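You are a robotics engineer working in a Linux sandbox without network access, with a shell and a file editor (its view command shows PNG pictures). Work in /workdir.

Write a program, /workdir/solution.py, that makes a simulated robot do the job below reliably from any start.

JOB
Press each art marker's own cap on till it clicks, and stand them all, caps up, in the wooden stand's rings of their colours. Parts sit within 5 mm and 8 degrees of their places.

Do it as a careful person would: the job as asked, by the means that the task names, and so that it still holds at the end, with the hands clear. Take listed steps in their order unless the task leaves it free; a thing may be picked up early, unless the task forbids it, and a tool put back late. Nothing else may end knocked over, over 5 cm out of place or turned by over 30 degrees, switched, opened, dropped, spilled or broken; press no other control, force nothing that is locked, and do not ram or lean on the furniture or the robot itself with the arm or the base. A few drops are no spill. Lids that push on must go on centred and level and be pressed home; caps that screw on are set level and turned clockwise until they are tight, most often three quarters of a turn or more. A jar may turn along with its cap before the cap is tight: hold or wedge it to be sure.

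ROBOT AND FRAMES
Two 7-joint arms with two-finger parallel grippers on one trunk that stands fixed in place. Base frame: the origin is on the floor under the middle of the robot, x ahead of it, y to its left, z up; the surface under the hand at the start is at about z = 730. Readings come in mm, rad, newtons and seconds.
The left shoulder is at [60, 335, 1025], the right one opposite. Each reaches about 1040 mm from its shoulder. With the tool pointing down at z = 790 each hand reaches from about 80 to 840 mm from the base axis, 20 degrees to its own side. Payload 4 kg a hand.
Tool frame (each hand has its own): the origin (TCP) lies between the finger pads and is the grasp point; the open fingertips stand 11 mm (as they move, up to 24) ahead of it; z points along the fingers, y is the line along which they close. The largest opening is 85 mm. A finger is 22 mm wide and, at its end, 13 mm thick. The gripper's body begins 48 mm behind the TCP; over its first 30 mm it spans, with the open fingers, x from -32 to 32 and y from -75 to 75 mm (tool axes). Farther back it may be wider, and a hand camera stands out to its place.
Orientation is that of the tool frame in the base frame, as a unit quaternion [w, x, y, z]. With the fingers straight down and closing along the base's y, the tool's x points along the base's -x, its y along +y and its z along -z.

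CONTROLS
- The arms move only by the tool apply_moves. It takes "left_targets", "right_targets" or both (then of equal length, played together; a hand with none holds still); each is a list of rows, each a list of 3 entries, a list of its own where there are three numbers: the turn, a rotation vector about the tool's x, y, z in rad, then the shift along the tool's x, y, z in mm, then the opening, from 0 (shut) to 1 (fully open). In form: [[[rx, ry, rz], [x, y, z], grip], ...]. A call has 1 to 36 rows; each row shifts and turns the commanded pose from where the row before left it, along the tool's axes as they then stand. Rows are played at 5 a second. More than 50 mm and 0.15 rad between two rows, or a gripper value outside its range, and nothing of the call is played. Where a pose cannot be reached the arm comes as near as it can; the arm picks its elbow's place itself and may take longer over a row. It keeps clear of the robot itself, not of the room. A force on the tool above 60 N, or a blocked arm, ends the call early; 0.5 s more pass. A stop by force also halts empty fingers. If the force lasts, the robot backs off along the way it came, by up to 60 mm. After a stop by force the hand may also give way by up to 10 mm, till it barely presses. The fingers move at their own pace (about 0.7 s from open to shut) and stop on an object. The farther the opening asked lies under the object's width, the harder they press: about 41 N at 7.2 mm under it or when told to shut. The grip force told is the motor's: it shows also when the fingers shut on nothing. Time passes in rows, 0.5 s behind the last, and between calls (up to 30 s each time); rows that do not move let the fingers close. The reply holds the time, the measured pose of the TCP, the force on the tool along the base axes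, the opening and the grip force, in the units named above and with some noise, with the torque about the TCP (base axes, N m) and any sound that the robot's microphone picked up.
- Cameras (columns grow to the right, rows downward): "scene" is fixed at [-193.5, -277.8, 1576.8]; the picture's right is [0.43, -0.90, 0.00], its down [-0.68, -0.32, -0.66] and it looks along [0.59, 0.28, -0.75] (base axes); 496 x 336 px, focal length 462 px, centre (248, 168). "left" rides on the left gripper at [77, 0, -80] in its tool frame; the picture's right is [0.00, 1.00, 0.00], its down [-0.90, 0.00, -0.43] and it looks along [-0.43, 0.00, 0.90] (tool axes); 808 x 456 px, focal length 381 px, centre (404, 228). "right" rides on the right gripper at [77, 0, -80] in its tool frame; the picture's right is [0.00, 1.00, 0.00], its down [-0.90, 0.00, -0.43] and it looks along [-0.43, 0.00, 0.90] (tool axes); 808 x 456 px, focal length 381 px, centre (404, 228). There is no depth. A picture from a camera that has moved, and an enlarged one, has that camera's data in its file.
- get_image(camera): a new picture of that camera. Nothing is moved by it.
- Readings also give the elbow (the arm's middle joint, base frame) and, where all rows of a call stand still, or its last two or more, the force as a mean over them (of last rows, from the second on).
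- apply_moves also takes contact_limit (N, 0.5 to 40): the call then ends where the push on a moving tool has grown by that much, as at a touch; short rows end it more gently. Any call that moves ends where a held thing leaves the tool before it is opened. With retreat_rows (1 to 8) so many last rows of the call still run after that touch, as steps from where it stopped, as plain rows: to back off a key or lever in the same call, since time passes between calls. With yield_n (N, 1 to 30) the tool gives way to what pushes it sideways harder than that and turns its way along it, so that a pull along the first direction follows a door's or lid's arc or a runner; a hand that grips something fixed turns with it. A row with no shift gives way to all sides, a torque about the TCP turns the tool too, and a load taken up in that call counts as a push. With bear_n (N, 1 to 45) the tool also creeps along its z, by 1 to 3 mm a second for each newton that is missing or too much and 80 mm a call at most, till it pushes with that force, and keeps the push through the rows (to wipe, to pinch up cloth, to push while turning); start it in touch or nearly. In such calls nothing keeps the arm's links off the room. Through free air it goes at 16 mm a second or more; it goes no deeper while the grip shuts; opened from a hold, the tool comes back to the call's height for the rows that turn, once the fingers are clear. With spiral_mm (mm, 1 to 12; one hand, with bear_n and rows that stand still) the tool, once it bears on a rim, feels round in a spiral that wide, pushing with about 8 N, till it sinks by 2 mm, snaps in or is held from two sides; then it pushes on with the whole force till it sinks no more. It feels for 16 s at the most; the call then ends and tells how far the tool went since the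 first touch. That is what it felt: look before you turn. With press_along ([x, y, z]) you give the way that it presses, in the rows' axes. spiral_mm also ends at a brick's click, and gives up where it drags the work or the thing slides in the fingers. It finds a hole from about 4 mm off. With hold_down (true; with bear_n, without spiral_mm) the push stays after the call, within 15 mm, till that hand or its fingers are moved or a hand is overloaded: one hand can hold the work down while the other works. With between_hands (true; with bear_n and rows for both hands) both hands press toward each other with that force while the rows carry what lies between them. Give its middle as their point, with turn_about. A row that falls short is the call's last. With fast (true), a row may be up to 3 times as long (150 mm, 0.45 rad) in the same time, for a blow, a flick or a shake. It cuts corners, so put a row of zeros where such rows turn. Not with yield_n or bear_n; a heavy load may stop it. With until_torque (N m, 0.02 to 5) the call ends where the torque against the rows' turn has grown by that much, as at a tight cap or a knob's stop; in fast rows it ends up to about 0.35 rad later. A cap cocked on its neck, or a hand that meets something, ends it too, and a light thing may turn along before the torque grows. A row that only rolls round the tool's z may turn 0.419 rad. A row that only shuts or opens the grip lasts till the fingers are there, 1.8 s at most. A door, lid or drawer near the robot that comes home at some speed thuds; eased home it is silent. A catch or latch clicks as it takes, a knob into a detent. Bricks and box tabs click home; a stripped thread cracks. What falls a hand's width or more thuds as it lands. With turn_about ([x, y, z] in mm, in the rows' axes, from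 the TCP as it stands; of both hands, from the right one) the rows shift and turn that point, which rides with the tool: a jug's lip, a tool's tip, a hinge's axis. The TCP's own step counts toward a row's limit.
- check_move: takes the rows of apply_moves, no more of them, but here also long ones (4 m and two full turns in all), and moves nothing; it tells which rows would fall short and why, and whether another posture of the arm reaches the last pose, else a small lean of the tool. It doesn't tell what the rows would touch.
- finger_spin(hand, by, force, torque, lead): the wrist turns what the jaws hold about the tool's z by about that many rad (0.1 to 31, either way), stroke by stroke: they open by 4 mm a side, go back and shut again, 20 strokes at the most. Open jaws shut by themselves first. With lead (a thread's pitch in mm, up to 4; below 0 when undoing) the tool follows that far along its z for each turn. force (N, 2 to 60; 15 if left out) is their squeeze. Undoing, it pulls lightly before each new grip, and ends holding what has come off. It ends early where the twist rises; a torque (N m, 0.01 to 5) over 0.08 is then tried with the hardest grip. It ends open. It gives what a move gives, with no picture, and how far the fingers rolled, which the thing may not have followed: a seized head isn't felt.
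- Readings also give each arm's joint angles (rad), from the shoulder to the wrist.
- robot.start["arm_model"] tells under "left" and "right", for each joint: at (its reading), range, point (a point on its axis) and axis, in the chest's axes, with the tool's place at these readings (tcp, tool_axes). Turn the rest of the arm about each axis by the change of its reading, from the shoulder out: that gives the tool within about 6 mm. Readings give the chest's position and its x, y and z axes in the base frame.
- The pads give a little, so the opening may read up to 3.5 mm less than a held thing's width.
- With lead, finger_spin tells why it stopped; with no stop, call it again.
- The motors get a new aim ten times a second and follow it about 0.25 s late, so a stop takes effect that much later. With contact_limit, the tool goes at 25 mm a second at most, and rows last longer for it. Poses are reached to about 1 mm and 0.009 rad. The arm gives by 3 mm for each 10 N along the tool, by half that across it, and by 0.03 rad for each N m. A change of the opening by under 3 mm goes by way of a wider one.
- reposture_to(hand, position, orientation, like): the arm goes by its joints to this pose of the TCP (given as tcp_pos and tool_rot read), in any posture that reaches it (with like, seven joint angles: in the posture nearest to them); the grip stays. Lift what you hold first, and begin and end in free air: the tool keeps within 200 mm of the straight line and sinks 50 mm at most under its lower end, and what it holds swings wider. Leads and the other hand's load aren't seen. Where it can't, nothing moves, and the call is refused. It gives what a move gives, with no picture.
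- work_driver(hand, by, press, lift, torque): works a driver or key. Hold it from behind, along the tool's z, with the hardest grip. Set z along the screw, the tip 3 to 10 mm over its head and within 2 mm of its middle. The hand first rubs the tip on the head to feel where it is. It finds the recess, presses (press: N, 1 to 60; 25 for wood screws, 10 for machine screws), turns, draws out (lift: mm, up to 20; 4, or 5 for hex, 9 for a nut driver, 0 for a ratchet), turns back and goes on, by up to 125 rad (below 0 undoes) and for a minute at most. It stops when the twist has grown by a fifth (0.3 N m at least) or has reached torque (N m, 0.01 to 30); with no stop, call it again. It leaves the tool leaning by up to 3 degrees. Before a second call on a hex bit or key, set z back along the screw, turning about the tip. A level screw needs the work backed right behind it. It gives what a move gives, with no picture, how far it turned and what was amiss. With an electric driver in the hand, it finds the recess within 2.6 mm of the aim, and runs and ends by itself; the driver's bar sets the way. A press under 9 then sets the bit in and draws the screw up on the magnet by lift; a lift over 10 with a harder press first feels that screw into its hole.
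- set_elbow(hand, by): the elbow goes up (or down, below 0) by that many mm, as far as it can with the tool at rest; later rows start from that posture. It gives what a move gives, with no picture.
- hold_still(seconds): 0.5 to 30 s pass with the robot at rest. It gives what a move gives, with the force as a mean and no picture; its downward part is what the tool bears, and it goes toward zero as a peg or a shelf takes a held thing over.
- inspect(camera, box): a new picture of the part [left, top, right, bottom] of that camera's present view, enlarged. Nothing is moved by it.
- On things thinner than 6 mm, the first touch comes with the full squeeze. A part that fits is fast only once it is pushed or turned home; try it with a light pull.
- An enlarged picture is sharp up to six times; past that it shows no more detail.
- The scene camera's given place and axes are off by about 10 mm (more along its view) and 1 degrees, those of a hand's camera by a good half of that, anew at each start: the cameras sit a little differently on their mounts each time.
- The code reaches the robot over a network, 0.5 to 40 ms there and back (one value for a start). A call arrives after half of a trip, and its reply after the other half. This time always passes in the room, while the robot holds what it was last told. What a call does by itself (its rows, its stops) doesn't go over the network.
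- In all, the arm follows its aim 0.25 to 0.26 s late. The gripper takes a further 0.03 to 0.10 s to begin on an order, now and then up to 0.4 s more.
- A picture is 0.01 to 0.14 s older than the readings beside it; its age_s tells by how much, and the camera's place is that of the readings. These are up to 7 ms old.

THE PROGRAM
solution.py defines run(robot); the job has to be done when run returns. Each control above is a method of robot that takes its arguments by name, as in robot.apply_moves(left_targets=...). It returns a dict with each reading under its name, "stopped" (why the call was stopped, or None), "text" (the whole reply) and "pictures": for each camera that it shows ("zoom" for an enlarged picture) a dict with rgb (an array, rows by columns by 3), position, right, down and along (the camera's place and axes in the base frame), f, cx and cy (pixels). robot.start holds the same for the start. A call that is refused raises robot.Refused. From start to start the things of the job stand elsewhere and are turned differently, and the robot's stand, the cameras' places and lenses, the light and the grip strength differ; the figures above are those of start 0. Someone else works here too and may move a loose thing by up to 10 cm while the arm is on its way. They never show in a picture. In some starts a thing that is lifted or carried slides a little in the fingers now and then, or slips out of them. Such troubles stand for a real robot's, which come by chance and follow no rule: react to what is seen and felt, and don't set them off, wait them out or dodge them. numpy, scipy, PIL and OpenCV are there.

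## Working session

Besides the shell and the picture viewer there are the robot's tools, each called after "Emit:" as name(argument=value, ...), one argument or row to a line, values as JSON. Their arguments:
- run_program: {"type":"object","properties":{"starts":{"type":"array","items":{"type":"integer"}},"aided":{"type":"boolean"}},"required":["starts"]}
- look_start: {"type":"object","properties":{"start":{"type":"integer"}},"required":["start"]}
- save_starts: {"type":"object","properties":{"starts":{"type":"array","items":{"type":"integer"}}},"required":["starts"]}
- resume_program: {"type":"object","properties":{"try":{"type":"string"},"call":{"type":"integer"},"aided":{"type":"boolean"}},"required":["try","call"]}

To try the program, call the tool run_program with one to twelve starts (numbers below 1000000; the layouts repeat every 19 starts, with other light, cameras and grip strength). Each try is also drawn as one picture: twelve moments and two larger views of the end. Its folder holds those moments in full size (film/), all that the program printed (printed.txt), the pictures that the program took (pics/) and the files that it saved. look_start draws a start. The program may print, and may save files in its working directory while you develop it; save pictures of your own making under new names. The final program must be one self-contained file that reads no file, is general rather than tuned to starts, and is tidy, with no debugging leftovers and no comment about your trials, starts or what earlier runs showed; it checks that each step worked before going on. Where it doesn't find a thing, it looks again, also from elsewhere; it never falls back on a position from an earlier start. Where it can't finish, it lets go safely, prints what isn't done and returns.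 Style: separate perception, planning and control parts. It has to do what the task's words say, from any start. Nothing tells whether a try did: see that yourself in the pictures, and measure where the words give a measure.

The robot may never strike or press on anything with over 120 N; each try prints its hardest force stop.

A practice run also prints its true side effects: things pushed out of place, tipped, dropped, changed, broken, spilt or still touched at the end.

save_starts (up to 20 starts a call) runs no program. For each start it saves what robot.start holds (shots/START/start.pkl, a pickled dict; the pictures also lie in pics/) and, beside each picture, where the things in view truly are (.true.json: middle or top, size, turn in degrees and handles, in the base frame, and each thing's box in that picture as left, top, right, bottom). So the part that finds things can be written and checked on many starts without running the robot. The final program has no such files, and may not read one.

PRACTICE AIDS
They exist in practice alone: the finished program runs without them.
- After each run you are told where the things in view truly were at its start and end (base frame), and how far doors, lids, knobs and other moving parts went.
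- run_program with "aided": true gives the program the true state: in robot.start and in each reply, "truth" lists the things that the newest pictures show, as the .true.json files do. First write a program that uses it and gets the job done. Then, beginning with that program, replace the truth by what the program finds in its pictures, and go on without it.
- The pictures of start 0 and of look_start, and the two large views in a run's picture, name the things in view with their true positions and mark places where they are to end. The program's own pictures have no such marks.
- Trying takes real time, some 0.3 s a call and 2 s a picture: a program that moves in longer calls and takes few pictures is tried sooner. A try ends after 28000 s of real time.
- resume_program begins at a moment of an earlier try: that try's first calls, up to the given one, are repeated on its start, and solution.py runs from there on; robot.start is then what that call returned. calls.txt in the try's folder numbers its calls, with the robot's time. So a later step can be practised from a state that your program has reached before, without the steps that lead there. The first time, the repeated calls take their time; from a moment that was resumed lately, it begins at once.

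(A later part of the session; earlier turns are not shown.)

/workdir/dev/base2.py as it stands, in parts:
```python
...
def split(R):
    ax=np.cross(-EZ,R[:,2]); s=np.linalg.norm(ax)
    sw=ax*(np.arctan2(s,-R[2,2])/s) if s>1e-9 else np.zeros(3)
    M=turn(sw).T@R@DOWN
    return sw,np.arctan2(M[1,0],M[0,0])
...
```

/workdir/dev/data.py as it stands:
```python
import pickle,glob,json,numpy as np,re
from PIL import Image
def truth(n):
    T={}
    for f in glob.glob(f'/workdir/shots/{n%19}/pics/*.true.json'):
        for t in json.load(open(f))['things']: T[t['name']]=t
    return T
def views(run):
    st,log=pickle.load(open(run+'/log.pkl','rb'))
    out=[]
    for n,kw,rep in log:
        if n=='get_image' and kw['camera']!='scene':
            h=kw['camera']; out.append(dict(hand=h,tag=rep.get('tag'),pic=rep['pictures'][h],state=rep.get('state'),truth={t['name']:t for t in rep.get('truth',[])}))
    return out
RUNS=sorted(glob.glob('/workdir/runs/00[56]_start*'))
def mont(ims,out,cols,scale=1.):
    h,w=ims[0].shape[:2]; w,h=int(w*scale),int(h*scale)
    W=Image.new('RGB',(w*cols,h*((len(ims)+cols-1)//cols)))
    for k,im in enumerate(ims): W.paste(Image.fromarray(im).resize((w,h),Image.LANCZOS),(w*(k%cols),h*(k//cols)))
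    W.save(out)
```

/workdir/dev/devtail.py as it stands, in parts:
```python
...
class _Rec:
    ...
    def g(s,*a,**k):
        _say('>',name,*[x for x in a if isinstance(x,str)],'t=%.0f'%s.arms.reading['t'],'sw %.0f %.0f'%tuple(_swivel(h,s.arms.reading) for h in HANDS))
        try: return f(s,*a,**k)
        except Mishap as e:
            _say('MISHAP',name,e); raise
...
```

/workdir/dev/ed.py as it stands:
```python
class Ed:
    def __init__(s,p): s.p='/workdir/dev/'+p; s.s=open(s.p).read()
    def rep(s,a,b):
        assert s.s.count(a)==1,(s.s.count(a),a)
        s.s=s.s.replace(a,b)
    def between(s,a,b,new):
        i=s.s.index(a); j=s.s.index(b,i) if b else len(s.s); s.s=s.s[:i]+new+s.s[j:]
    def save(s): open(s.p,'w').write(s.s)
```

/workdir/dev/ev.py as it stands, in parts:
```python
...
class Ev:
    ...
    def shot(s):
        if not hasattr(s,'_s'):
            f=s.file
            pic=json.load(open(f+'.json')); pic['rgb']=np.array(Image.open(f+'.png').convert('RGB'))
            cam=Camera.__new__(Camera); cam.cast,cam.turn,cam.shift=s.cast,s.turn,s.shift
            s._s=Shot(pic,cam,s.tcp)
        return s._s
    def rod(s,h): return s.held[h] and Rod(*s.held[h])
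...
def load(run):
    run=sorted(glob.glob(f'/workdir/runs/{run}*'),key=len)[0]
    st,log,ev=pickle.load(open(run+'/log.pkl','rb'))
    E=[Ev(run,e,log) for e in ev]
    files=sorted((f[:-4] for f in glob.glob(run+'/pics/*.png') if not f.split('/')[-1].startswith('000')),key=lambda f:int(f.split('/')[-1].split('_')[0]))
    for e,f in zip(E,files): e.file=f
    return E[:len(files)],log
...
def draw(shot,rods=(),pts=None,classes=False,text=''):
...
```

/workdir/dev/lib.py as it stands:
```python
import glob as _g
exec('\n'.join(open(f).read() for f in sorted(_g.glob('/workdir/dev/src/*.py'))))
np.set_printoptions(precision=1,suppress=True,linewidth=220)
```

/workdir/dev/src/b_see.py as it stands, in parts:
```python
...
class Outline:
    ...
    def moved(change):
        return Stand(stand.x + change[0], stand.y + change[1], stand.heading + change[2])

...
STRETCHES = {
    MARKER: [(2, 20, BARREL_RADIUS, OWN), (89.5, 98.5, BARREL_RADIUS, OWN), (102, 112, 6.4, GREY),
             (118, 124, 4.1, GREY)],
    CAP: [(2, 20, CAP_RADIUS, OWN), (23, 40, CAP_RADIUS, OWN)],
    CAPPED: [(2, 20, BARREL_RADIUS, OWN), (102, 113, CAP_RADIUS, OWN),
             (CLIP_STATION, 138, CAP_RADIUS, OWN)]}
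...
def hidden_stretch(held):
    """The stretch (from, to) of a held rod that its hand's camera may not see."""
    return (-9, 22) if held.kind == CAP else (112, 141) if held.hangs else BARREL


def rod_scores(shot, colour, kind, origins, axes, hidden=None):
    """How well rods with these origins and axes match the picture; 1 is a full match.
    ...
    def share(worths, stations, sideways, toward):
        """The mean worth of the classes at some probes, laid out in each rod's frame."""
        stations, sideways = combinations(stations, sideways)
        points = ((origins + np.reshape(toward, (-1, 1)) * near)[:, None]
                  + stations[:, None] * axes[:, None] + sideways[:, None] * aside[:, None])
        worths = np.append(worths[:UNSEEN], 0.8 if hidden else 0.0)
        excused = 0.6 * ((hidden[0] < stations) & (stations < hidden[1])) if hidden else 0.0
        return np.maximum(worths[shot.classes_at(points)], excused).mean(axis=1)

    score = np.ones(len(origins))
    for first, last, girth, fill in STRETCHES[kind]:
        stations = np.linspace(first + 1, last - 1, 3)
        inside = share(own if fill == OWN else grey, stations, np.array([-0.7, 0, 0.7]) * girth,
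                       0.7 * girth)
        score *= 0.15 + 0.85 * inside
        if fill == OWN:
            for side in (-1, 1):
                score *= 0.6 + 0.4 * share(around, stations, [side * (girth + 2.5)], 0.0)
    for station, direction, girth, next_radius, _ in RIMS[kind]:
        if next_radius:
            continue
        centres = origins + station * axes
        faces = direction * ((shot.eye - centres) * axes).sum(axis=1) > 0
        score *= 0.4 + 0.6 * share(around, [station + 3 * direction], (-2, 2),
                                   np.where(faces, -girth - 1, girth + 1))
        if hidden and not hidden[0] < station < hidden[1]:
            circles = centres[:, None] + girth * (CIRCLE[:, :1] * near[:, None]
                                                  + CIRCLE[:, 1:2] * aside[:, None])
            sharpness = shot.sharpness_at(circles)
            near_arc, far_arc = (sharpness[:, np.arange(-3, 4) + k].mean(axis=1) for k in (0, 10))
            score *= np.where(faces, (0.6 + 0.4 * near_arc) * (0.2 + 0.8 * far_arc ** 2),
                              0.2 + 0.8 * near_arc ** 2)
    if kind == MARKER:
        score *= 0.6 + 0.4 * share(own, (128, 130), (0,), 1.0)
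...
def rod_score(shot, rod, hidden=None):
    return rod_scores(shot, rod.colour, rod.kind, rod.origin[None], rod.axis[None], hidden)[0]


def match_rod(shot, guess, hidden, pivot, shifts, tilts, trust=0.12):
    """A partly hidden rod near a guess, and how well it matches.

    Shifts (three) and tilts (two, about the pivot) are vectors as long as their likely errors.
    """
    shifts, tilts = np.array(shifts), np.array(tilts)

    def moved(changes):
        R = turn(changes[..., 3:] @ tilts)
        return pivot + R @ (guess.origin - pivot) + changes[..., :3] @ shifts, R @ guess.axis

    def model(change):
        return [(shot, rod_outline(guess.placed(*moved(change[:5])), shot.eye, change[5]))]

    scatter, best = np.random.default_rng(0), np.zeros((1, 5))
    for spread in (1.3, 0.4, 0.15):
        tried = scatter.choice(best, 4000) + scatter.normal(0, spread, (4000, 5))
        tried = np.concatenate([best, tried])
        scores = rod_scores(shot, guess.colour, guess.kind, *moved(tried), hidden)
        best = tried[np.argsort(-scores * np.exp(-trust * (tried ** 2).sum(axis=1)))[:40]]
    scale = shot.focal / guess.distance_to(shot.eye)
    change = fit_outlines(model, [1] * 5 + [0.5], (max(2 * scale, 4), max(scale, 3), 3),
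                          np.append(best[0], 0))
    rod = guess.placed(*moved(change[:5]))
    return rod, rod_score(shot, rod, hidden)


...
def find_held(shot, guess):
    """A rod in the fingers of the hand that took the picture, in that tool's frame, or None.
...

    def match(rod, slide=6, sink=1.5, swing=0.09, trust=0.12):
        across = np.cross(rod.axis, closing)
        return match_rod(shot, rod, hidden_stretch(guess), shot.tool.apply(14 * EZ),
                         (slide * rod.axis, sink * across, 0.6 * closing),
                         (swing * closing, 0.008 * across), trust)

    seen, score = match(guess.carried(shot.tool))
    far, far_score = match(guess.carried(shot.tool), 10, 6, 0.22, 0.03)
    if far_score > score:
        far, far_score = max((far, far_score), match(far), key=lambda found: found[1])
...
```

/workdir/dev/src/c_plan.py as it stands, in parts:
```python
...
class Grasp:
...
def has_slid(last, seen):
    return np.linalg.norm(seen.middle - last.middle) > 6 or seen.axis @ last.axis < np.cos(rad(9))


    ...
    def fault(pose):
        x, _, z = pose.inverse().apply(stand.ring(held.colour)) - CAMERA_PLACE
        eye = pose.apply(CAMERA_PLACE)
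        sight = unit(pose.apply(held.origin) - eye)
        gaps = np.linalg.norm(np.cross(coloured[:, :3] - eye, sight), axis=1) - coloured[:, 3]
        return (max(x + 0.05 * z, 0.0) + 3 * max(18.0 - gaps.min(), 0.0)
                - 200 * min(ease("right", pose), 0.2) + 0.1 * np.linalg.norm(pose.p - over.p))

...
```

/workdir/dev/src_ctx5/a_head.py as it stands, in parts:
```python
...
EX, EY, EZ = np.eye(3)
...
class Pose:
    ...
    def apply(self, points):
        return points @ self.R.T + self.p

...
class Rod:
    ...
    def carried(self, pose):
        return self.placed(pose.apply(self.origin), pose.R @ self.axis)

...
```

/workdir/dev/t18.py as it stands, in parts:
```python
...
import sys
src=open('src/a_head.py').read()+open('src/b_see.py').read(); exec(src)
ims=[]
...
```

View /workdir/dev/m2.png

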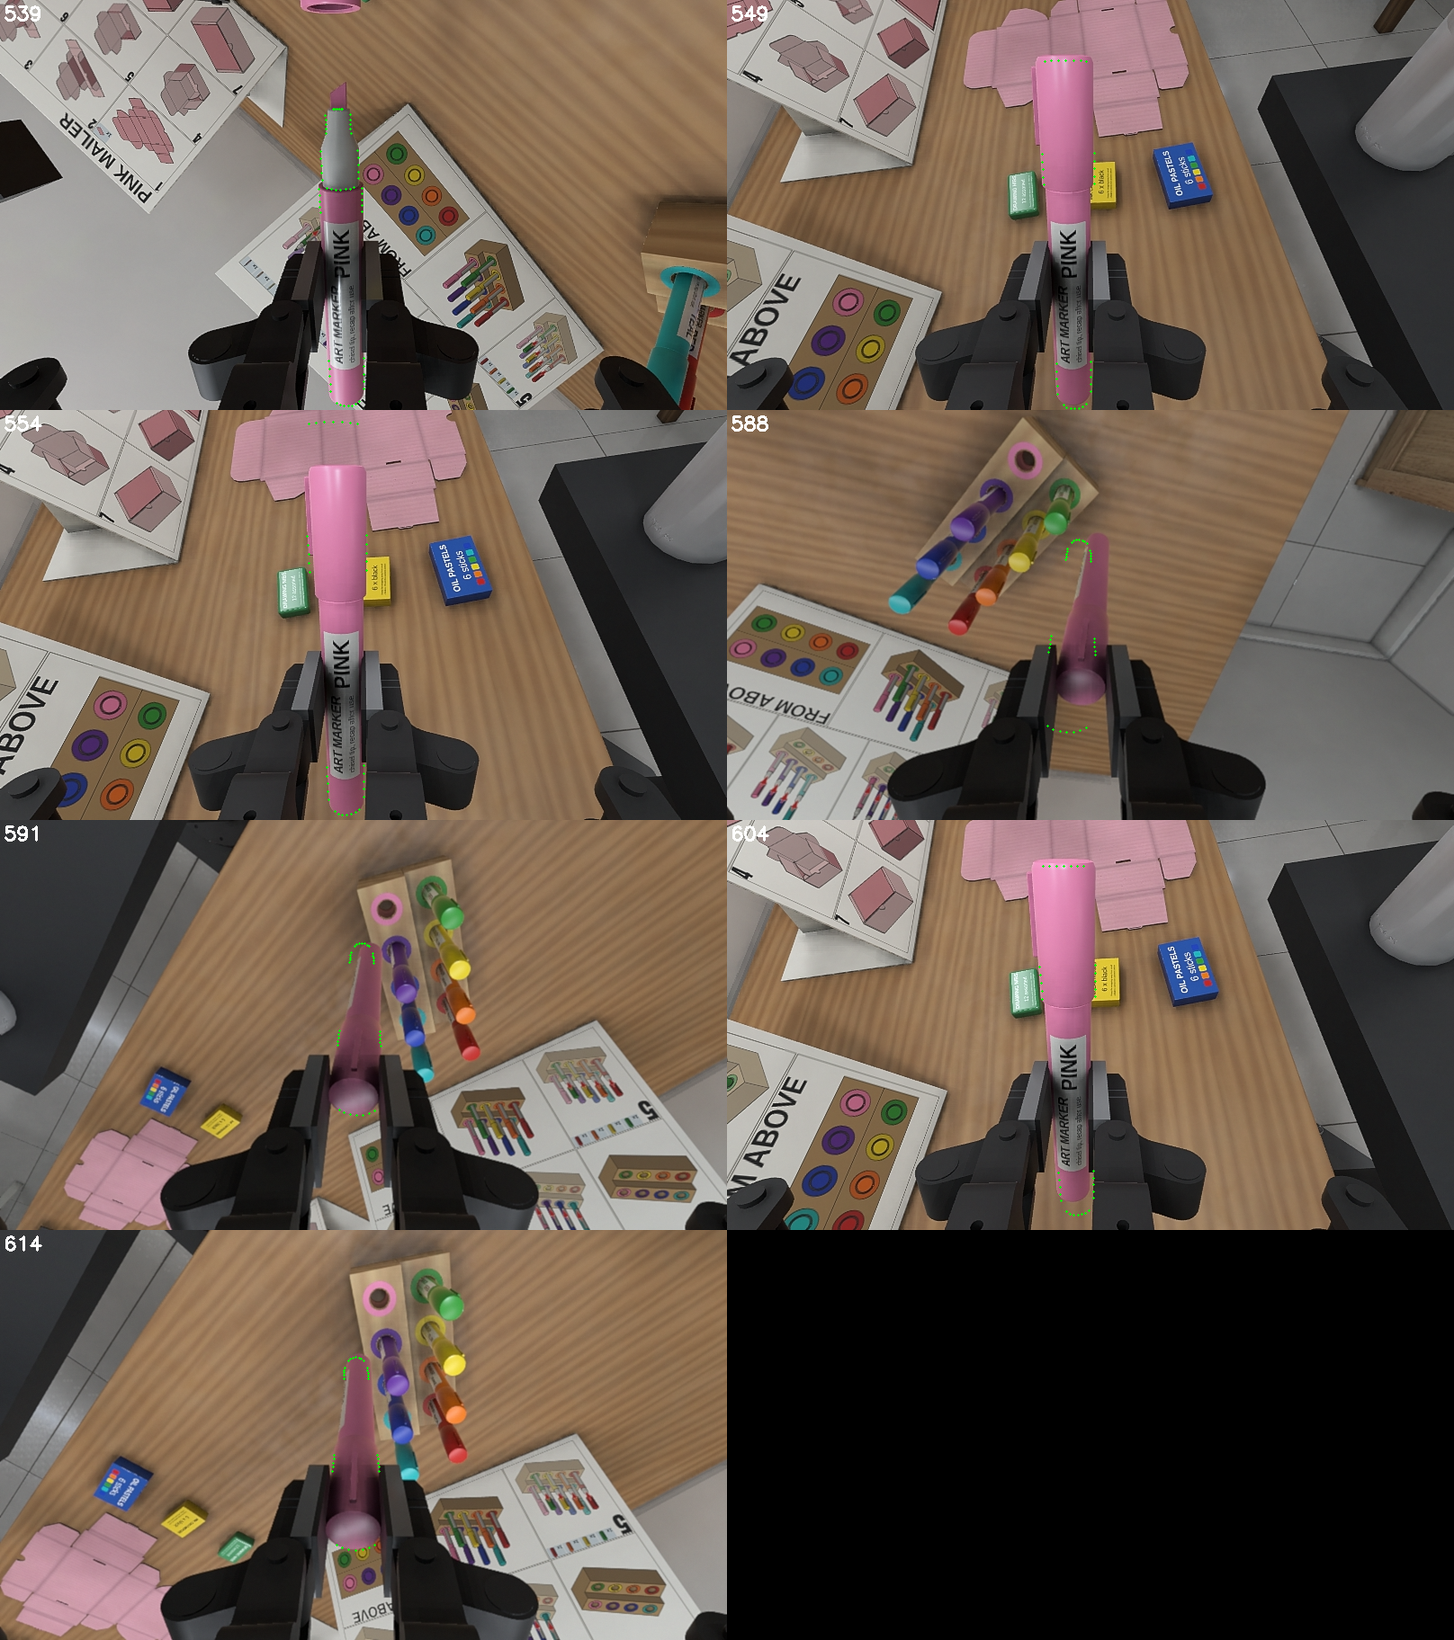

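View /workdir/dev/m.png

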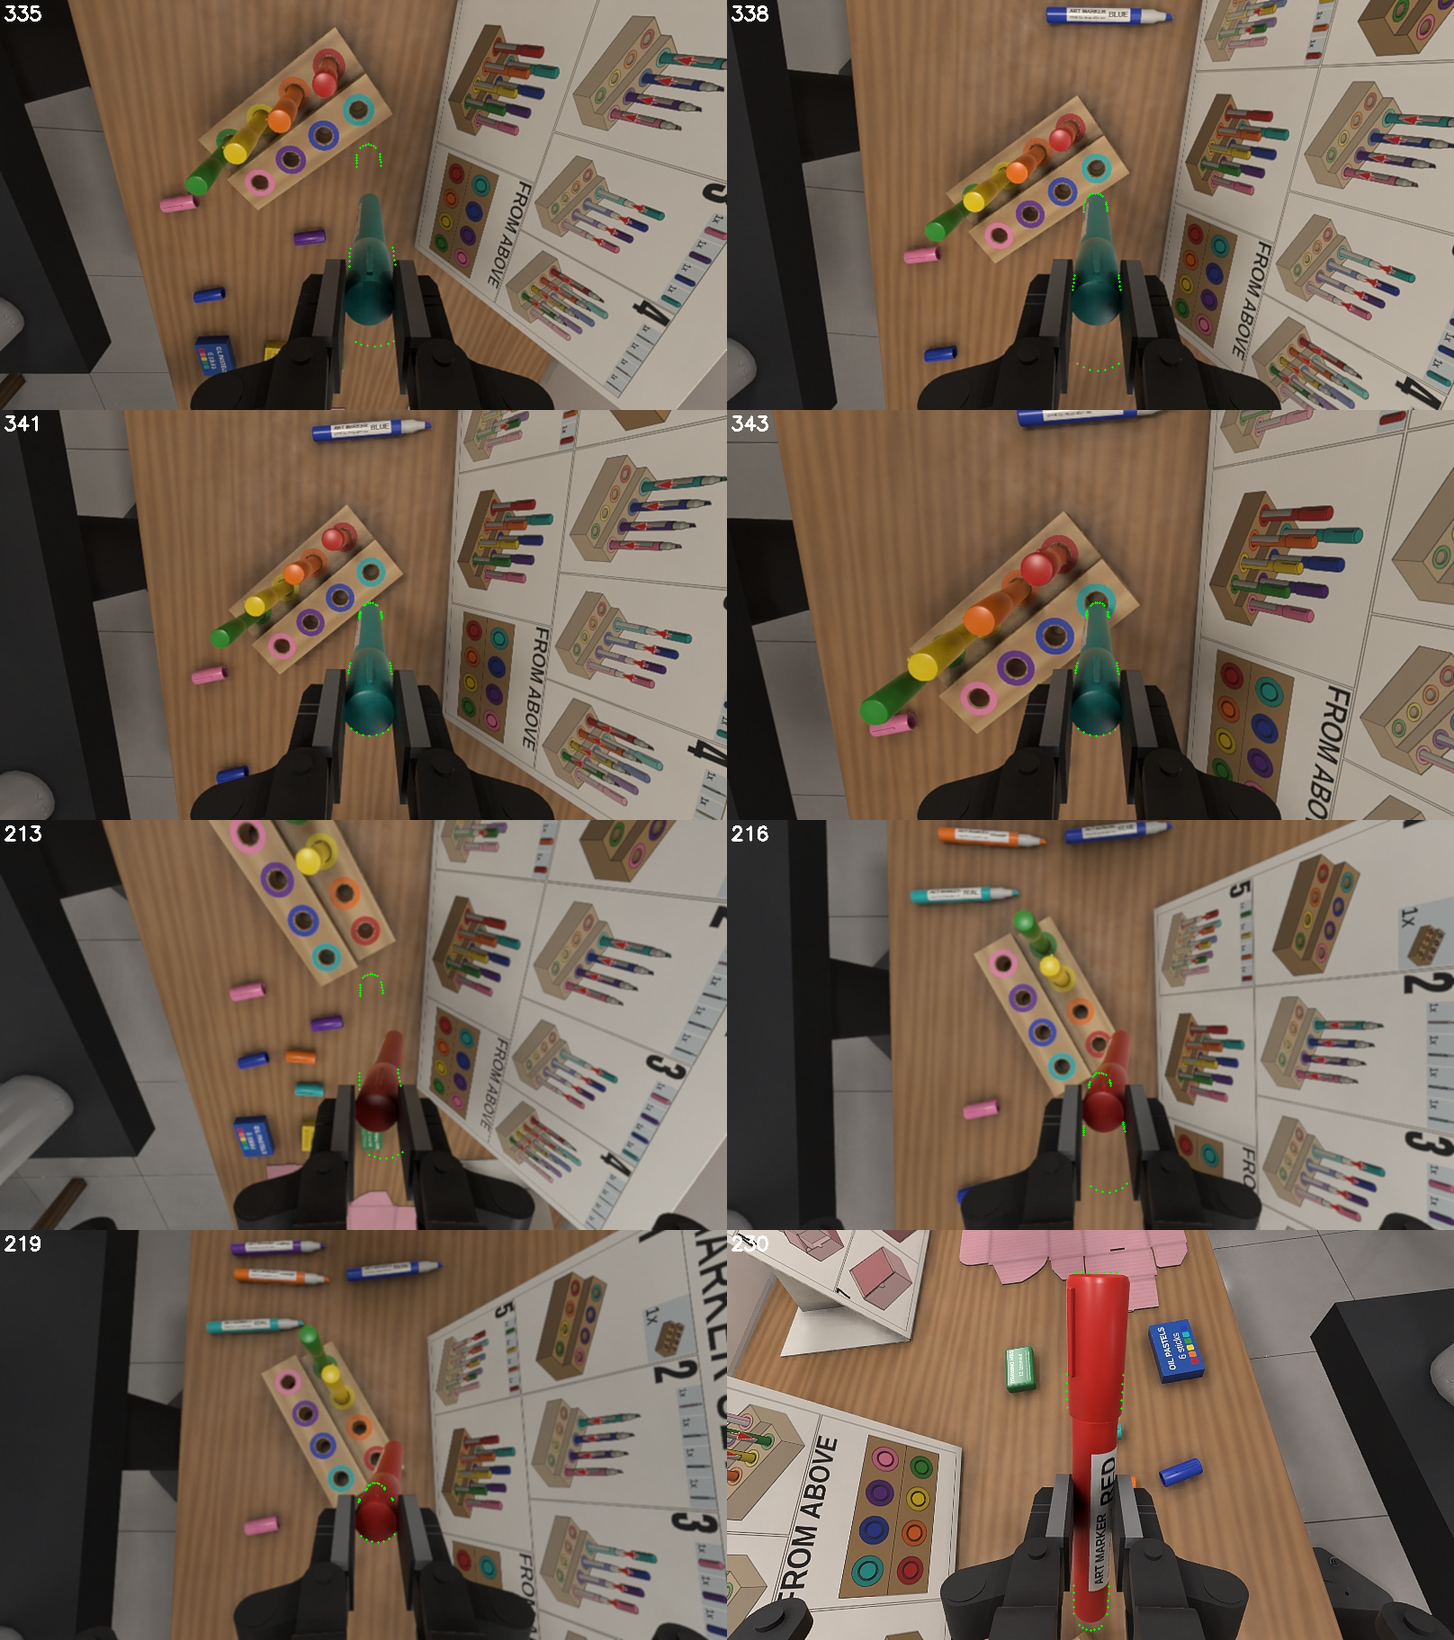

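```bash
cd /workdir/dev; cat > t29.py <<'E'
"""lists the doubtful in-hand fits of the traces"""
import re,glob,pickle,numpy as np
out=[]; n=0; dz={}
for f in sorted(glob.glob('/workdir/runs/01[1-9]_*/trace.txt')):
    run=f.split('/')[-2]
    for l in open(f):
        m=re.match(r'\[(\d+)\]\s+held (.*?) (mid|NOT SEEN)(.*)',l)
        if not m: continue
        n+=1
        if m[3]=='NOT SEEN': out.append((run,int(m[1]))); print(run,l.strip()); continue
        v=[float(x) for x in re.findall(r'-?\d+\.\d*',m[4])]
        d=np.array(v[3:6]); a=np.array(v[6:9]); sc=v[9]
        if np.linalg.norm(d)>5.5 or np.linalg.norm(a)>8 or sc<0.2: out.append((run,int(m[1]))); print(run,l.strip())
        else: dz.setdefault((m[2],v[2]>50),[]).append(d[2])
print(n,len(out)); pickle.dump(out,open('doubt.pkl','wb'))
for k,v in dz.items(): print(k,len(v),np.percentile(v,[0,1,5,50,95,100]))
E
python t29.py | grep -v "014_start42.*held cap "
```

```text
011_start11 [281]    held cap mid [-7.5  0.1 16.1] d [-7.5 -0.1 -0.4] daxis [0.  6.  0.2] score 0.59
011_start11 [286]    held cap mid [-5.4 -0.  17.5] d [ 2.1 -0.1  1.3] daxis [ 0.  19.7 -0.1] score 0.67
011_start11 [292]    held cap mid [-5.2 -0.1 21.6] d [ 0.2 -0.   4.1] daxis [0.2 8.2 0.3] score 0.83
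011_start2 [472]    held capped marker NOT SEEN
011_start5 [206]    held capped marker mid [ 5.8 -0.5 81.1] d [ 0.9 -0.1  6.6] daxis [ 0.5  0.  -0. ] score 0.91
011_start5 [649]    held capped marker NOT SEEN
011_start8 [200]    held capped marker NOT SEEN
011_start9 [529]    held marker mid [16.1 -0.6 19.3] d [15.6 -1.3 -0. ] daxis [-0.2 16.7  0.6] score 0.20
011_start9 [567]    held marker mid [16.4 -0.6 17.6] d [ 0.3 -0.  -1.7] daxis [-0.1  4.3 -0.1] score 0.15
011_start9 [573]    held marker mid [55.   0.  17.5] d [38.6  0.6 -0.1] daxis [-0.1 -4.6 -1. ] score 0.44
011_start9 [590]    held marker mid [54.7  0.  29.7] d [-0.6 -0.1  9. ] daxis [-0.1 -9.3  0.1] score 0.49
012_start11 [369]    held capped marker mid [ 5.2  0.5 67.2] d [ 1.   0.4 -7.9] daxis [-0.7  1.6  0.1] score 0.62
012_start11 [372]    held capped marker mid [ 4.9  0.6 76.2] d [-0.3  0.1  9. ] daxis [ 0.  -1.6  0. ] score 0.37
012_start11 [480]    held capped marker mid [ 3.3 -0.1 16.7] d [-0.  -0.1  0. ] daxis [-0.  -1.2  0. ] score 0.12
012_start14 [235]    held capped marker mid [10.1 -0.6 63.1] d [  4.1   0.1 -11.1] daxis [ 0.  -0.3 -0. ] score 0.54
012_start14 [238]    held capped marker mid [ 8.8 -0.7 72.7] d [-1.3 -0.1  9.6] daxis [-0.3 -1.5  0. ] score 0.98
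012_start14 [542]    held capped marker NOT SEEN
012_start14 [556]    held capped marker mid [ 6.4  0.1 73.9] d [-0.2 -0.   6.5] daxis [-0.1 -1.2  0. ] score 1.00
012_start15 [86]    held capped marker mid [ 8.6  0.2 79.1] d [ 4.3 -0.2  8.2] daxis [ 0.3  2.3 -0.1] score 0.38
012_start15 [482]    held capped marker NOT SEEN
012_start7 [546]    held capped marker NOT SEEN
012_start9 [274]    held capped marker mid [ 5.1  0.4 73. ] d [ 0.6 -0.  -5.6] daxis [ 0.1  1.  -0. ] score 0.64
012_start9 [510]    held capped marker NOT SEEN
013_start21 [522]    held capped marker mid [ 3.7 -0.1 17.1] d [-0.  -0.8  0. ] daxis [ 0.  -1.4 -0.1] score 0.18
013_start23 [715]    held capped marker NOT SEEN
013_start24 [484]    held capped marker mid [11.3 -0.1 19.7] d [ 7.4 -0.3  1.3] daxis [ 0.  -1.5 -0.1] score 0.22
013_start24 [502]    held capped marker mid [ 6.7  0.7 65.5] d [  1.3  -0.5 -10.7] daxis [ 0.7  2.1 -0.1] score 0.70
013_start24 [507]    held capped marker mid [ 5.8  0.8 68.2] d [ 0.5 -0.5 -6.7] daxis [ 0.5  1.2 -0.1] score 0.58
013_start25 [262]    held capped marker mid [ 8.6  1.1 76.7] d [-8.5  0.7  2.5] daxis [-0.8 -8.4  0.3] score 0.71
013_start25 [267]    held capped marker mid [ 8.5  1.  76.8] d [-8.6  0.7  2.5] daxis [-0.9 -8.4  0.3] score 0.79
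013_start25 [272]    held capped marker mid [ 8.9  1.  76.6] d [-8.1  0.7  2.3] daxis [-0.9 -8.1  0.3] score 0.81
013_start25 [277]    held capped marker mid [ 9.6  0.9 76.4] d [-7.4  0.7  2. ] daxis [-0.9 -7.6  0.3] score 0.70
013_start25 [282]    held capped marker mid [10.8  0.9 75.9] d [-6.3  0.7  1.5] daxis [-0.8 -6.7  0.3] score 0.77
013_start25 [287]    held capped marker mid [ 8.4  0.9 74.7] d [-8.6  0.7  0.3] daxis [-0.9 -7.9  0.3] score 0.89
013_start25 [489]    held capped marker mid [10.4  1.4 71.6] d [-6.3  0.5 -4.2] daxis [-0.6 -8.1  0.3] score 0.85
013_start25 [494]    held capped marker mid [ 9.8  1.4 78. ] d [-6.7  0.5  1.8] daxis [-0.6 -6.8  0.3] score 0.52
013_start25 [499]    held capped marker mid [10.2  1.4 77.8] d [-6.2  0.6  1.7] daxis [-0.6 -6.4  0.3] score 0.57
013_start25 [565]    held capped marker mid [12.6  1.3 75.9] d [-6.6  0.5  1.7] daxis [-0.6 -6.9  0.3] score 0.72
013_start25 [570]    held capped marker mid [13.3  1.2 75.6] d [-6.   0.5  1.7] daxis [-0.7 -6.3  0.3] score 0.87
013_start25 [575]    held capped marker mid [12.4  1.2 75.6] d [-7.2  0.5  2. ] daxis [-0.7 -7.4  0.3] score 0.85
013_start25 [580]    held capped marker mid [13.1  1.1 75.2] d [-6.5  0.5  1.8] daxis [-0.8 -6.8  0.3] score 0.85
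013_start25 [585]    held capped marker mid [13.1  1.  75.2] d [-6.7  0.5  1.8] daxis [-0.7 -7.   0.3] score 0.77
013_start25 [590]    held capped marker mid [12.7  1.  75.3] d [-7.   0.6  1.9] daxis [-0.8 -7.3  0.3] score 0.87
013_start25 [689]    held capped marker mid [ 9.3  1.1 75.4] d [-6.9  0.6  3. ] daxis [-0.7 -7.9  0.3] score 0.81
013_start25 [694]    held capped marker mid [ 8.2  1.1 75.6] d [-8.3  0.7  2.1] daxis [-0.8 -8.7  0.3] score 0.83
013_start25 [699]    held capped marker mid [ 8.6  0.9 75.5] d [-8.1  0.6  2.4] daxis [-0.9 -8.3  0.3] score 0.84
013_start25 [704]    held capped marker mid [ 8.6  0.9 75.5] d [-8.1  0.7  2.2] daxis [-0.8 -8.3  0.3] score 0.80
013_start25 [709]    held capped marker mid [ 8.6  0.9 75.4] d [-8.1  0.7  2. ] daxis [-0.8 -8.5  0.3] score 0.84
013_start25 [714]    held capped marker mid [ 8.8  0.8 75.4] d [-7.9  0.6  2.2] daxis [-0.8 -8.1  0.3] score 0.80
013_start25 [784]    held capped marker mid [ 8.5  1.3 77.4] d [-8.   0.7  2.5] daxis [-0.7 -8.3  0.3] score 0.83
013_start25 [789]    held capped marker mid [ 7.8  1.3 77.3] d [-8.7  0.7  3.8] daxis [-0.8 -9.4  0.4] score 0.87
013_start25 [796]    held capped marker mid [ 7.9  1.2 77.5] d [-8.8  0.7  2.4] daxis [-0.9 -8.7  0.4] score 0.89
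013_start25 [801]    held capped marker mid [ 9.6  1.1 76.8] d [-7.3  0.6  2.1] daxis [-0.7 -7.5  0.3] score 0.73
013_start25 [806]    held capped marker mid [ 9.9  1.  76.5] d [-7.1  0.6  2.1] daxis [-0.7 -7.4  0.3] score 0.84
013_start25 [811]    held capped marker mid [10.6  0.9 76.2] d [-6.6  0.6  1.8] daxis [-0.7 -6.9  0.3] score 0.84
013_start26 [508]    held capped marker NOT SEEN
013_start27 [518]    held capped marker mid [ 4.   0.1 16.4] d [ 0.1 -0.1 -0.8] daxis [-0.  -1.   0.2] score 0.13
013_start28 [518]    held capped marker NOT SEEN
013_start29 [481]    held capped marker mid [ 4.2 -0.  18.9] d [-0.1 -0.7  0. ] daxis [ 0.  -1.4 -0.1] score 0.17
013_start30 [505]    held capped marker NOT SEEN
013_start31 [524]    held capped marker NOT SEEN
013_start32 [503]    held capped marker NOT SEEN
014_start33 [335]    held capped marker mid [-11.3   0.5  66.1] d [-15.2  -0.5  -8.7] daxis [ -0.6 -13.3  -0. ] score 0.25
014_start33 [338]    held capped marker mid [-12.7   1.3  80.5] d [-1.4  0.9 14.4] daxis [-0.8 -3.5 -0.1] score 0.29
014_start33 [506]    held capped marker NOT SEEN
014_start34 [213]    held capped marker mid [-30.7   1.3  59.6] d [-36.2  -0.3 -15.1] daxis [ -1.5 -27.3  -0.2] score 0.12
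014_start34 [216]    held capped marker mid [-30.4   2.3  75.3] d [ 0.3  1.  15.7] daxis [-1.2 -7.3 -0.4] score 0.21
014_start34 [219]    held capped marker mid [-33.2   1.8  79.1] d [-2.8 -0.6  3.8] daxis [0.6 0.5 0.3] score 0.19
014_start34 [531]    held capped marker mid [ 4.5 -0.  18.6] d [-0.   0.2 -0.1] daxis [ 0.  -0.5 -0.1] score 0.15
014_start35 [517]    held capped marker NOT SEEN
014_start37 [549]    held capped marker mid [16.6  0.3  9.4] d [11.7 -0.2 -8.6] daxis [ 0.   2.1 -0.2] score 0.27
014_start37 [554]    held capped marker NOT SEEN
014_start37 [565]    held capped marker NOT SEEN
014_start37 [574]    held capped marker NOT SEEN
014_start37 [588]    held capped marker mid [ 4.2  2.2 86.7] d [ 1.6  5.9 11. ] daxis [-0.7 -0.   0.1] score 0.19
014_start37 [604]    held capped marker NOT SEEN
014_start38 [575]    held capped marker mid [ 4.9 -0.1 17.7] d [-0.  -0.3  0. ] daxis [ 0.  -1.3 -0. ] score 0.16
014_start39 [515]    held capped marker mid [ 4.5 -0.  19.9] d [ 0.7 -0.3  0.1] daxis [ 0.  -0.1 -0. ] score 0.14
014_start43 [515]    held capped marker mid [13.2 -0.1 20.3] d [ 7.7 -0.2  1.2] daxis [ 0.  -0.8 -0.1] score 0.28
014_start44 [286]    held capped marker mid [ 5.1  0.4 73.7] d [-12.2   0.1   1. ] daxis [ -0.1 -10.4   0.1] score 0.80
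014_start44 [566]    held capped marker mid [ 8.2  0.8 75.3] d [-8.3 -0.1  2.2] daxis [-0.1 -8.5  0.2] score 0.89
1961 90
('marker', False) 590 [-2.  -1.8 -1.4 -0.5  0.8  3.2]
('cap', False) 587 [-2.4 -1.2 -0.6  0.1  0.9  1.5]
('capped marker', False) 286 [-0.5 -0.2  0.   0.2  1.4  2.8]
('capped marker', True) 408 [-5.1   -1.393 -0.4    1.6    2.7    4.9  ]
```

```bash
cd /workdir/dev; python - <<'E'
from ed import Ed
e=Ed('src/b_see.py')
e.rep('''    score = np.ones(len(origins))
    for first, last, girth, fill in STRETCHES[kind]:
''','''    def backdrop(stations, sideways):
        """How far something of its own colour is behind a rod in the air, which is no fault."""
        return 0.8 * share(own, stations, sideways, 0.0) if hidden else 0.0

    score = np.ones(len(origins))
    for first, last, girth, fill in STRETCHES[kind]:
''')
e.rep('''                score *= 0.6 + 0.4 * share(around, stations, [side * (girth + 2.5)], 0.0)
''','''                score *= 0.6 + 0.4 * np.maximum(share(around, stations, [side * (girth + 2.5)], 0),
                                                backdrop(stations, [side * (girth + 8)]))
''')
e.rep('''        score *= 0.4 + 0.6 * share(around, [station + 3 * direction], (-2, 2),
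                                   np.where(faces, -girth - 1, girth + 1))
''','''        beyond = [station + 3 * direction]
        score *= 0.4 + 0.6 * np.maximum(
            share(around, beyond, (-2, 2), np.where(faces, -girth - 1, girth + 1)),
            backdrop(beyond, (-girth - 6, girth + 6)))
''')
e.rep('''def match_rod(shot, guess, hidden, pivot, shifts, tilts, trust=0.12):
    """A partly hidden rod near a guess, and how well it matches.

    Shifts (three) and tilts (two, about the pivot) are vectors as long as their likely errors.
    """''','''def match_rod(shot, guess, hidden, pivot, shifts, tilts, trust=0.12, outward=np.zeros(3)):
    """A partly hidden rod near a guess, and how well it matches.

    Shifts (three) and tilts (two, about the pivot) are vectors as long as their likely errors.
    The rod is taken not to have shifted much against the outward direction.
    """''')
e.rep('''        scores = rod_scores(shot, guess.colour, guess.kind, *moved(tried), hidden)
''','''        tried = tried[tried[:, :3] @ shifts @ outward > -3]
        scores = rod_scores(shot, guess.colour, guess.kind, *moved(tried), hidden)
''')
e.rep('''    def match(rod, slide=6, sink=1.5, swing=0.09, trust=0.12):
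        across = np.cross(rod.axis, closing)
        return match_rod(shot, rod, hidden_stretch(guess), shot.tool.apply(14 * EZ),
                         (slide * rod.axis, sink * across, 0.6 * closing),
                         (swing * closing, 0.008 * across), trust)

    seen, score = match(guess.carried(shot.tool))
    far, far_score = match(guess.carried(shot.tool), 10, 6, 0.22, 0.03)
''','''    def match(rod, slide=6, sink=1.5, swing=0.09, skew=0.008, trust=0.12):
        across = np.cross(rod.axis, closing)
        return match_rod(shot, rod, hidden_stretch(guess), shot.tool.apply(14 * EZ),
                         (slide * rod.axis, sink * across, 0.6 * closing),
                         (swing * closing, skew * across), trust, shot.tool.R[:, 2])

    seen, score = match(guess.carried(shot.tool))
    far, far_score = match(guess.carried(shot.tool), 10, 6, 0.22, 0.04, 0.03)
''')
e.save()
E
cat > t30.py <<'E'
"""refits doubtful in-hand pictures"""
from ev import *
import sys,pickle
D=[d for d in pickle.load(open('doubt.pkl','rb')) if not(d[0]=='013_start25' and d[1] not in(262,489,565)) and d[0]!='014_start42']
k,n=int(sys.argv[1]),int(sys.argv[2]); R={}; out=[]
for run,call in D[k::n]:
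    if run not in R: R={run:load(run)[0]}
    e=next(e for e in R[run] if e.call==call); g=e.rod(e.hand); r=find_held(e.shot,g)
    if r is None: print(run,call,g.colour,g.kind,'NOT SEEN'); r=g
    else: print(run,call,g.colour,g.kind,'mid',r.middle,'d',r.middle-g.middle,np.degrees(np.cross(g.axis,r.axis)),'%.2f'%rod_score(e.shot,r.carried(e.shot.tool),hidden_stretch(r)),'SLID'*bool(has_slid(g,r)))
    out.append((run,call,g.colour,g.hangs,draw(e.shot,[r.carried(e.shot.tool)],text='')[:,294:514]))
pickle.dump(out,open(f'fit{k}.pkl','wb'))
E
(python t30.py 0 2 > o1 2>&1 & python t30.py 1 2 > o2 2>&1; wait); sort o1 o2
```

```text
011_start11 281 yellow cap mid [-6.3 -0.  23.1] d [-6.3 -0.2  6.6] [ 0.1 32.1  0.5] 1.00 SLID
011_start11 286 yellow cap mid [-6.2 -0.1 23.1] d [ 1.2 -0.1  7. ] [ 0.  27.   0.3] 0.92 SLID
011_start11 292 yellow cap mid [-5.  -0.1 20.4] d [ 0.3 -0.1  2.9] [0.2 6.5 0.5] 0.77 
011_start2 472 orange capped marker mid [ 6.1  0.4 74.9] d [ 2.7 -0.1 -1.6] [ 0.   1.1 -0. ] 0.46 
011_start5 206 orange capped marker mid [ 5.8 -0.5 81.1] d [ 0.9 -0.1  6.6] [ 0.5  0.  -0. ] 0.91 SLID
011_start5 649 pink capped marker mid [ 3.9 -0.  18.8] d [-0.1  0.3 -0.1] [-0. -1.  0.] 0.25 
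011_start8 200 orange capped marker mid [ 9.6 -0.4 76.4] d [ 5.3 -0.2 -1.2] [ 0.3  4.7 -0. ] 0.43 
011_start9 529 blue marker mid [-18.6   0.3  10.4] d [-19.1  -0.4  -9. ] [-0.1  6.4  0.4] 0.14 SLID
011_start9 567 blue marker mid [ 2.  1. 13.] d [-14.1   1.6  -6.3] [-0.3 28.2  1.3] 0.41 SLID
011_start9 573 blue marker mid [-1.   0.7 15.4] d [-17.4   1.4  -2.3] [-0.1 21.8  1.4] 0.45 SLID
011_start9 590 blue marker mid [54.7  0.  29.8] d [-0.7 -0.1  9.1] [-0.1 -9.4  0.1] 0.43 SLID
012_start11 369 blue capped marker mid [ 6.1  0.4 66. ] d [ 1.8  0.4 -9.1] [-0.7  1.1  0.1] 0.58 SLID
012_start11 372 blue capped marker mid [ 4.9  0.6 76.3] d [-0.3  0.1  9.1] [ 0.  -1.7  0. ] 0.37 SLID
012_start11 480 pink capped marker mid [ 3.3 -0.1 16.7] d [-0.  -0.1  0. ] [-0.  -1.2  0. ] 0.19 
012_start14 235 yellow capped marker mid [ 6.3 -0.8 76.1] d [ 0.3 -0.1  1.9] [ 0.2 -0.1 -0. ] 0.39 
012_start14 238 yellow capped marker mid [ 8.8 -0.7 72.7] d [-1.3 -0.1  9.6] [-0.3 -1.5  0. ] 0.98 SLID
012_start14 542 pink capped marker mid [ 4.  -0.  17.6] d [-0.  -1.1  0. ] [ 0.  -1.8 -0.1] 0.13 
012_start14 556 pink capped marker mid [ 6.4  0.1 73.9] d [-0.2  0.   6.5] [-0.  -1.2  0. ] 1.00 SLID
012_start15 482 pink capped marker mid [ 2.5 -0.1 17.7] d [-0.   0.1 -0. ] [ 0.  -0.7 -0. ] 0.18 
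012_start15 86 yellow capped marker mid [ 8.6  0.3 79. ] d [ 4.3 -0.1  8.1] [ 0.3  2.3 -0. ] 0.38 SLID
012_start7 546 pink capped marker mid [ 3.4 -0.  16.8] d [-0.  -0.3 -0. ] [ 0.  -1.2  0. ] 0.15 
012_start9 274 green capped marker mid [ 5.8  0.3 66. ] d [  1.3  -0.1 -12.6] [ 0.2  1.9 -0. ] 0.72 SLID
012_start9 510 pink capped marker mid [ 3.8 -0.1 16.6] d [ 0.1  0.1 -1.1] [-0.  -0.2  0.1] 0.17 
013_start21 522 pink capped marker mid [ 3.7 -0.1 17.1] d [-0.  -0.8  0. ] [ 0.  -1.3 -0.1] 0.18 
013_start23 715 pink capped marker mid [ 4.3  0.  15.9] d [-0.8 -0.3  0. ] [ 0.  -1.4 -0. ] 0.17 
013_start24 484 pink capped marker mid [ 3.8 -0.1 18.4] d [-0.1 -0.2  0. ] [ 0.  -1.5 -0. ] 0.21 
013_start24 502 pink capped marker mid [ 8.5  1.2 66.2] d [  3.2  -0.1 -10. ] [-0.   0.5 -0. ] 0.53 SLID
013_start24 507 pink capped marker mid [ 7.6  0.7 63.3] d [  2.2  -0.5 -11.5] [-0.   0.8 -0. ] 0.83 SLID
013_start25 262 green capped marker mid [ 8.7  1.1 76.7] d [-8.5  0.7  2.5] [-0.8 -8.4  0.3] 0.71 SLID
013_start25 489 purple capped marker mid [11.   1.4 74.9] d [-5.7  0.5 -0.9] [-0.7 -9.1  0.4] 0.70 SLID
013_start25 565 pink capped marker mid [12.6  1.3 75.9] d [-6.6  0.5  1.7] [-0.6 -6.9  0.3] 0.72 SLID
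013_start26 508 pink capped marker mid [ 2.9 -0.  17.1] d [ 0.  -0.1 -0. ] [-0.   0.8  0.1] 0.17 
013_start27 518 pink capped marker mid [ 3.9  0.  17.2] d [-0.  -0.1 -0. ] [-0.  -1.   0.2] 0.14 
013_start28 518 pink capped marker NOT SEEN
013_start29 481 pink capped marker mid [ 4.3 -0.1 18.1] d [ 0.  -0.7 -0.7] [ 0.  -1.7 -0.1] 0.50 
013_start30 505 pink capped marker mid [ 2.  -0.1 17. ] d [-0.   0.9 -0. ] [ 0.  -0.9 -0.2] 0.15 
013_start31 524 pink capped marker mid [ 4.5 -0.1 17.3] d [0.1 0.1 0.1] [-0.  -1.   0.1] 0.19 
013_start32 503 pink capped marker mid [ 5.1 -0.  18. ] d [-0. -0. -0.] [-0.  -1.1  0. ] 0.22 
014_start33 335 teal capped marker mid [-13.7   1.7  81.7] d [-17.5   0.7   6.9] [ -1.4 -16.6   0. ] 0.21 SLID
014_start33 338 teal capped marker mid [-11.9   1.3  79.4] d [-0.6  0.8 13.3] [-0.8 -3.8 -0.1] 0.29 SLID
014_start33 506 pink capped marker mid [ 3.8 -0.1 17.5] d [-0.  -0.7 -0. ] [-0.  -1.1  0. ] 0.20 
014_start34 213 red capped marker NOT SEEN
014_start34 216 red capped marker mid [-34.6   1.9  69.2] d [-3.9  0.7  9.5] [ -1.1 -13.3  -0.3] 0.29 SLID
014_start34 219 red capped marker mid [-33.8   1.9  79.8] d [-3.4 -0.5  4.5] [0.5 0.5 0.3] 0.34 
014_start34 531 pink capped marker mid [ 4.5 -0.  18.6] d [-0.   0.2 -0.1] [ 0.  -0.5 -0.1] 0.37 
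014_start35 517 pink capped marker NOT SEEN
014_start37 549 pink capped marker mid [ 8.6 -0.1 18.4] d [ 3.7 -0.5  0.4] [ 0.  -1.1 -0.1] 0.18 
014_start37 554 pink capped marker mid [16.2  0.2  9.3] d [-0.4 -0.  -0.1] [0.  0.3 0. ] 0.15 
014_start37 565 pink capped marker NOT SEEN
014_start37 574 pink capped marker mid [16.2  0.2  9.2] d [-0.4 -0.  -0.2] [0.  0.6 0. ] 0.15 
014_start37 588 pink capped marker mid [ 5.2  4.5 85.4] d [2.6 8.2 9.7] [-3.8 -0.2  0.3] 0.77 SLID
014_start37 604 pink capped marker NOT SEEN
014_start38 575 pink capped marker mid [ 4.9 -0.1 17.7] d [-0.  -0.3  0. ] [ 0.  -1.2  0. ] 0.36 
014_start39 515 pink capped marker mid [ 4.4  0.1 19.7] d [ 0.5 -0.2 -0. ] [ 0.   0.4 -0.1] 0.16 
014_start43 515 pink capped marker NOT SEEN
014_start44 286 green capped marker mid [ 5.1  0.4 73.7] d [-12.2   0.1   1. ] [ -0.1 -10.4   0.1] 0.80 SLID
014_start44 566 pink capped marker mid [ 8.2  0.8 75.3] d [-8.3 -0.1  2.2] [-0.1 -8.5  0.2] 0.89 SLID
```

```bash
cd /workdir/dev; cat > t31.py <<'E'
from ev import *
import sys,pickle
A=pickle.load(open('fit0.pkl','rb'))+pickle.load(open('fit1.pkl','rb'))
ims=[]
for a in sys.argv[1:]:
    r,c=a.split(':'); im=next(x[4] for x in A if x[0][2]+x[0][9:]==r and x[1]==int(c)).copy()
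    cv2.putText(im,a,(4,22),0,0.7,(255,255,255),2); ims.append(im)
mont(ims,'m.png',7,1)
E
python t31.py 19:529 19:567 19:573 19:590 211:369 211:372 214:235 214:238 29:274 324:502 324:507 434:213 434:216 437:588 328:518 435:517 443:515 437:549 214:542 329:481 111:281
```

```text
(no output)
```

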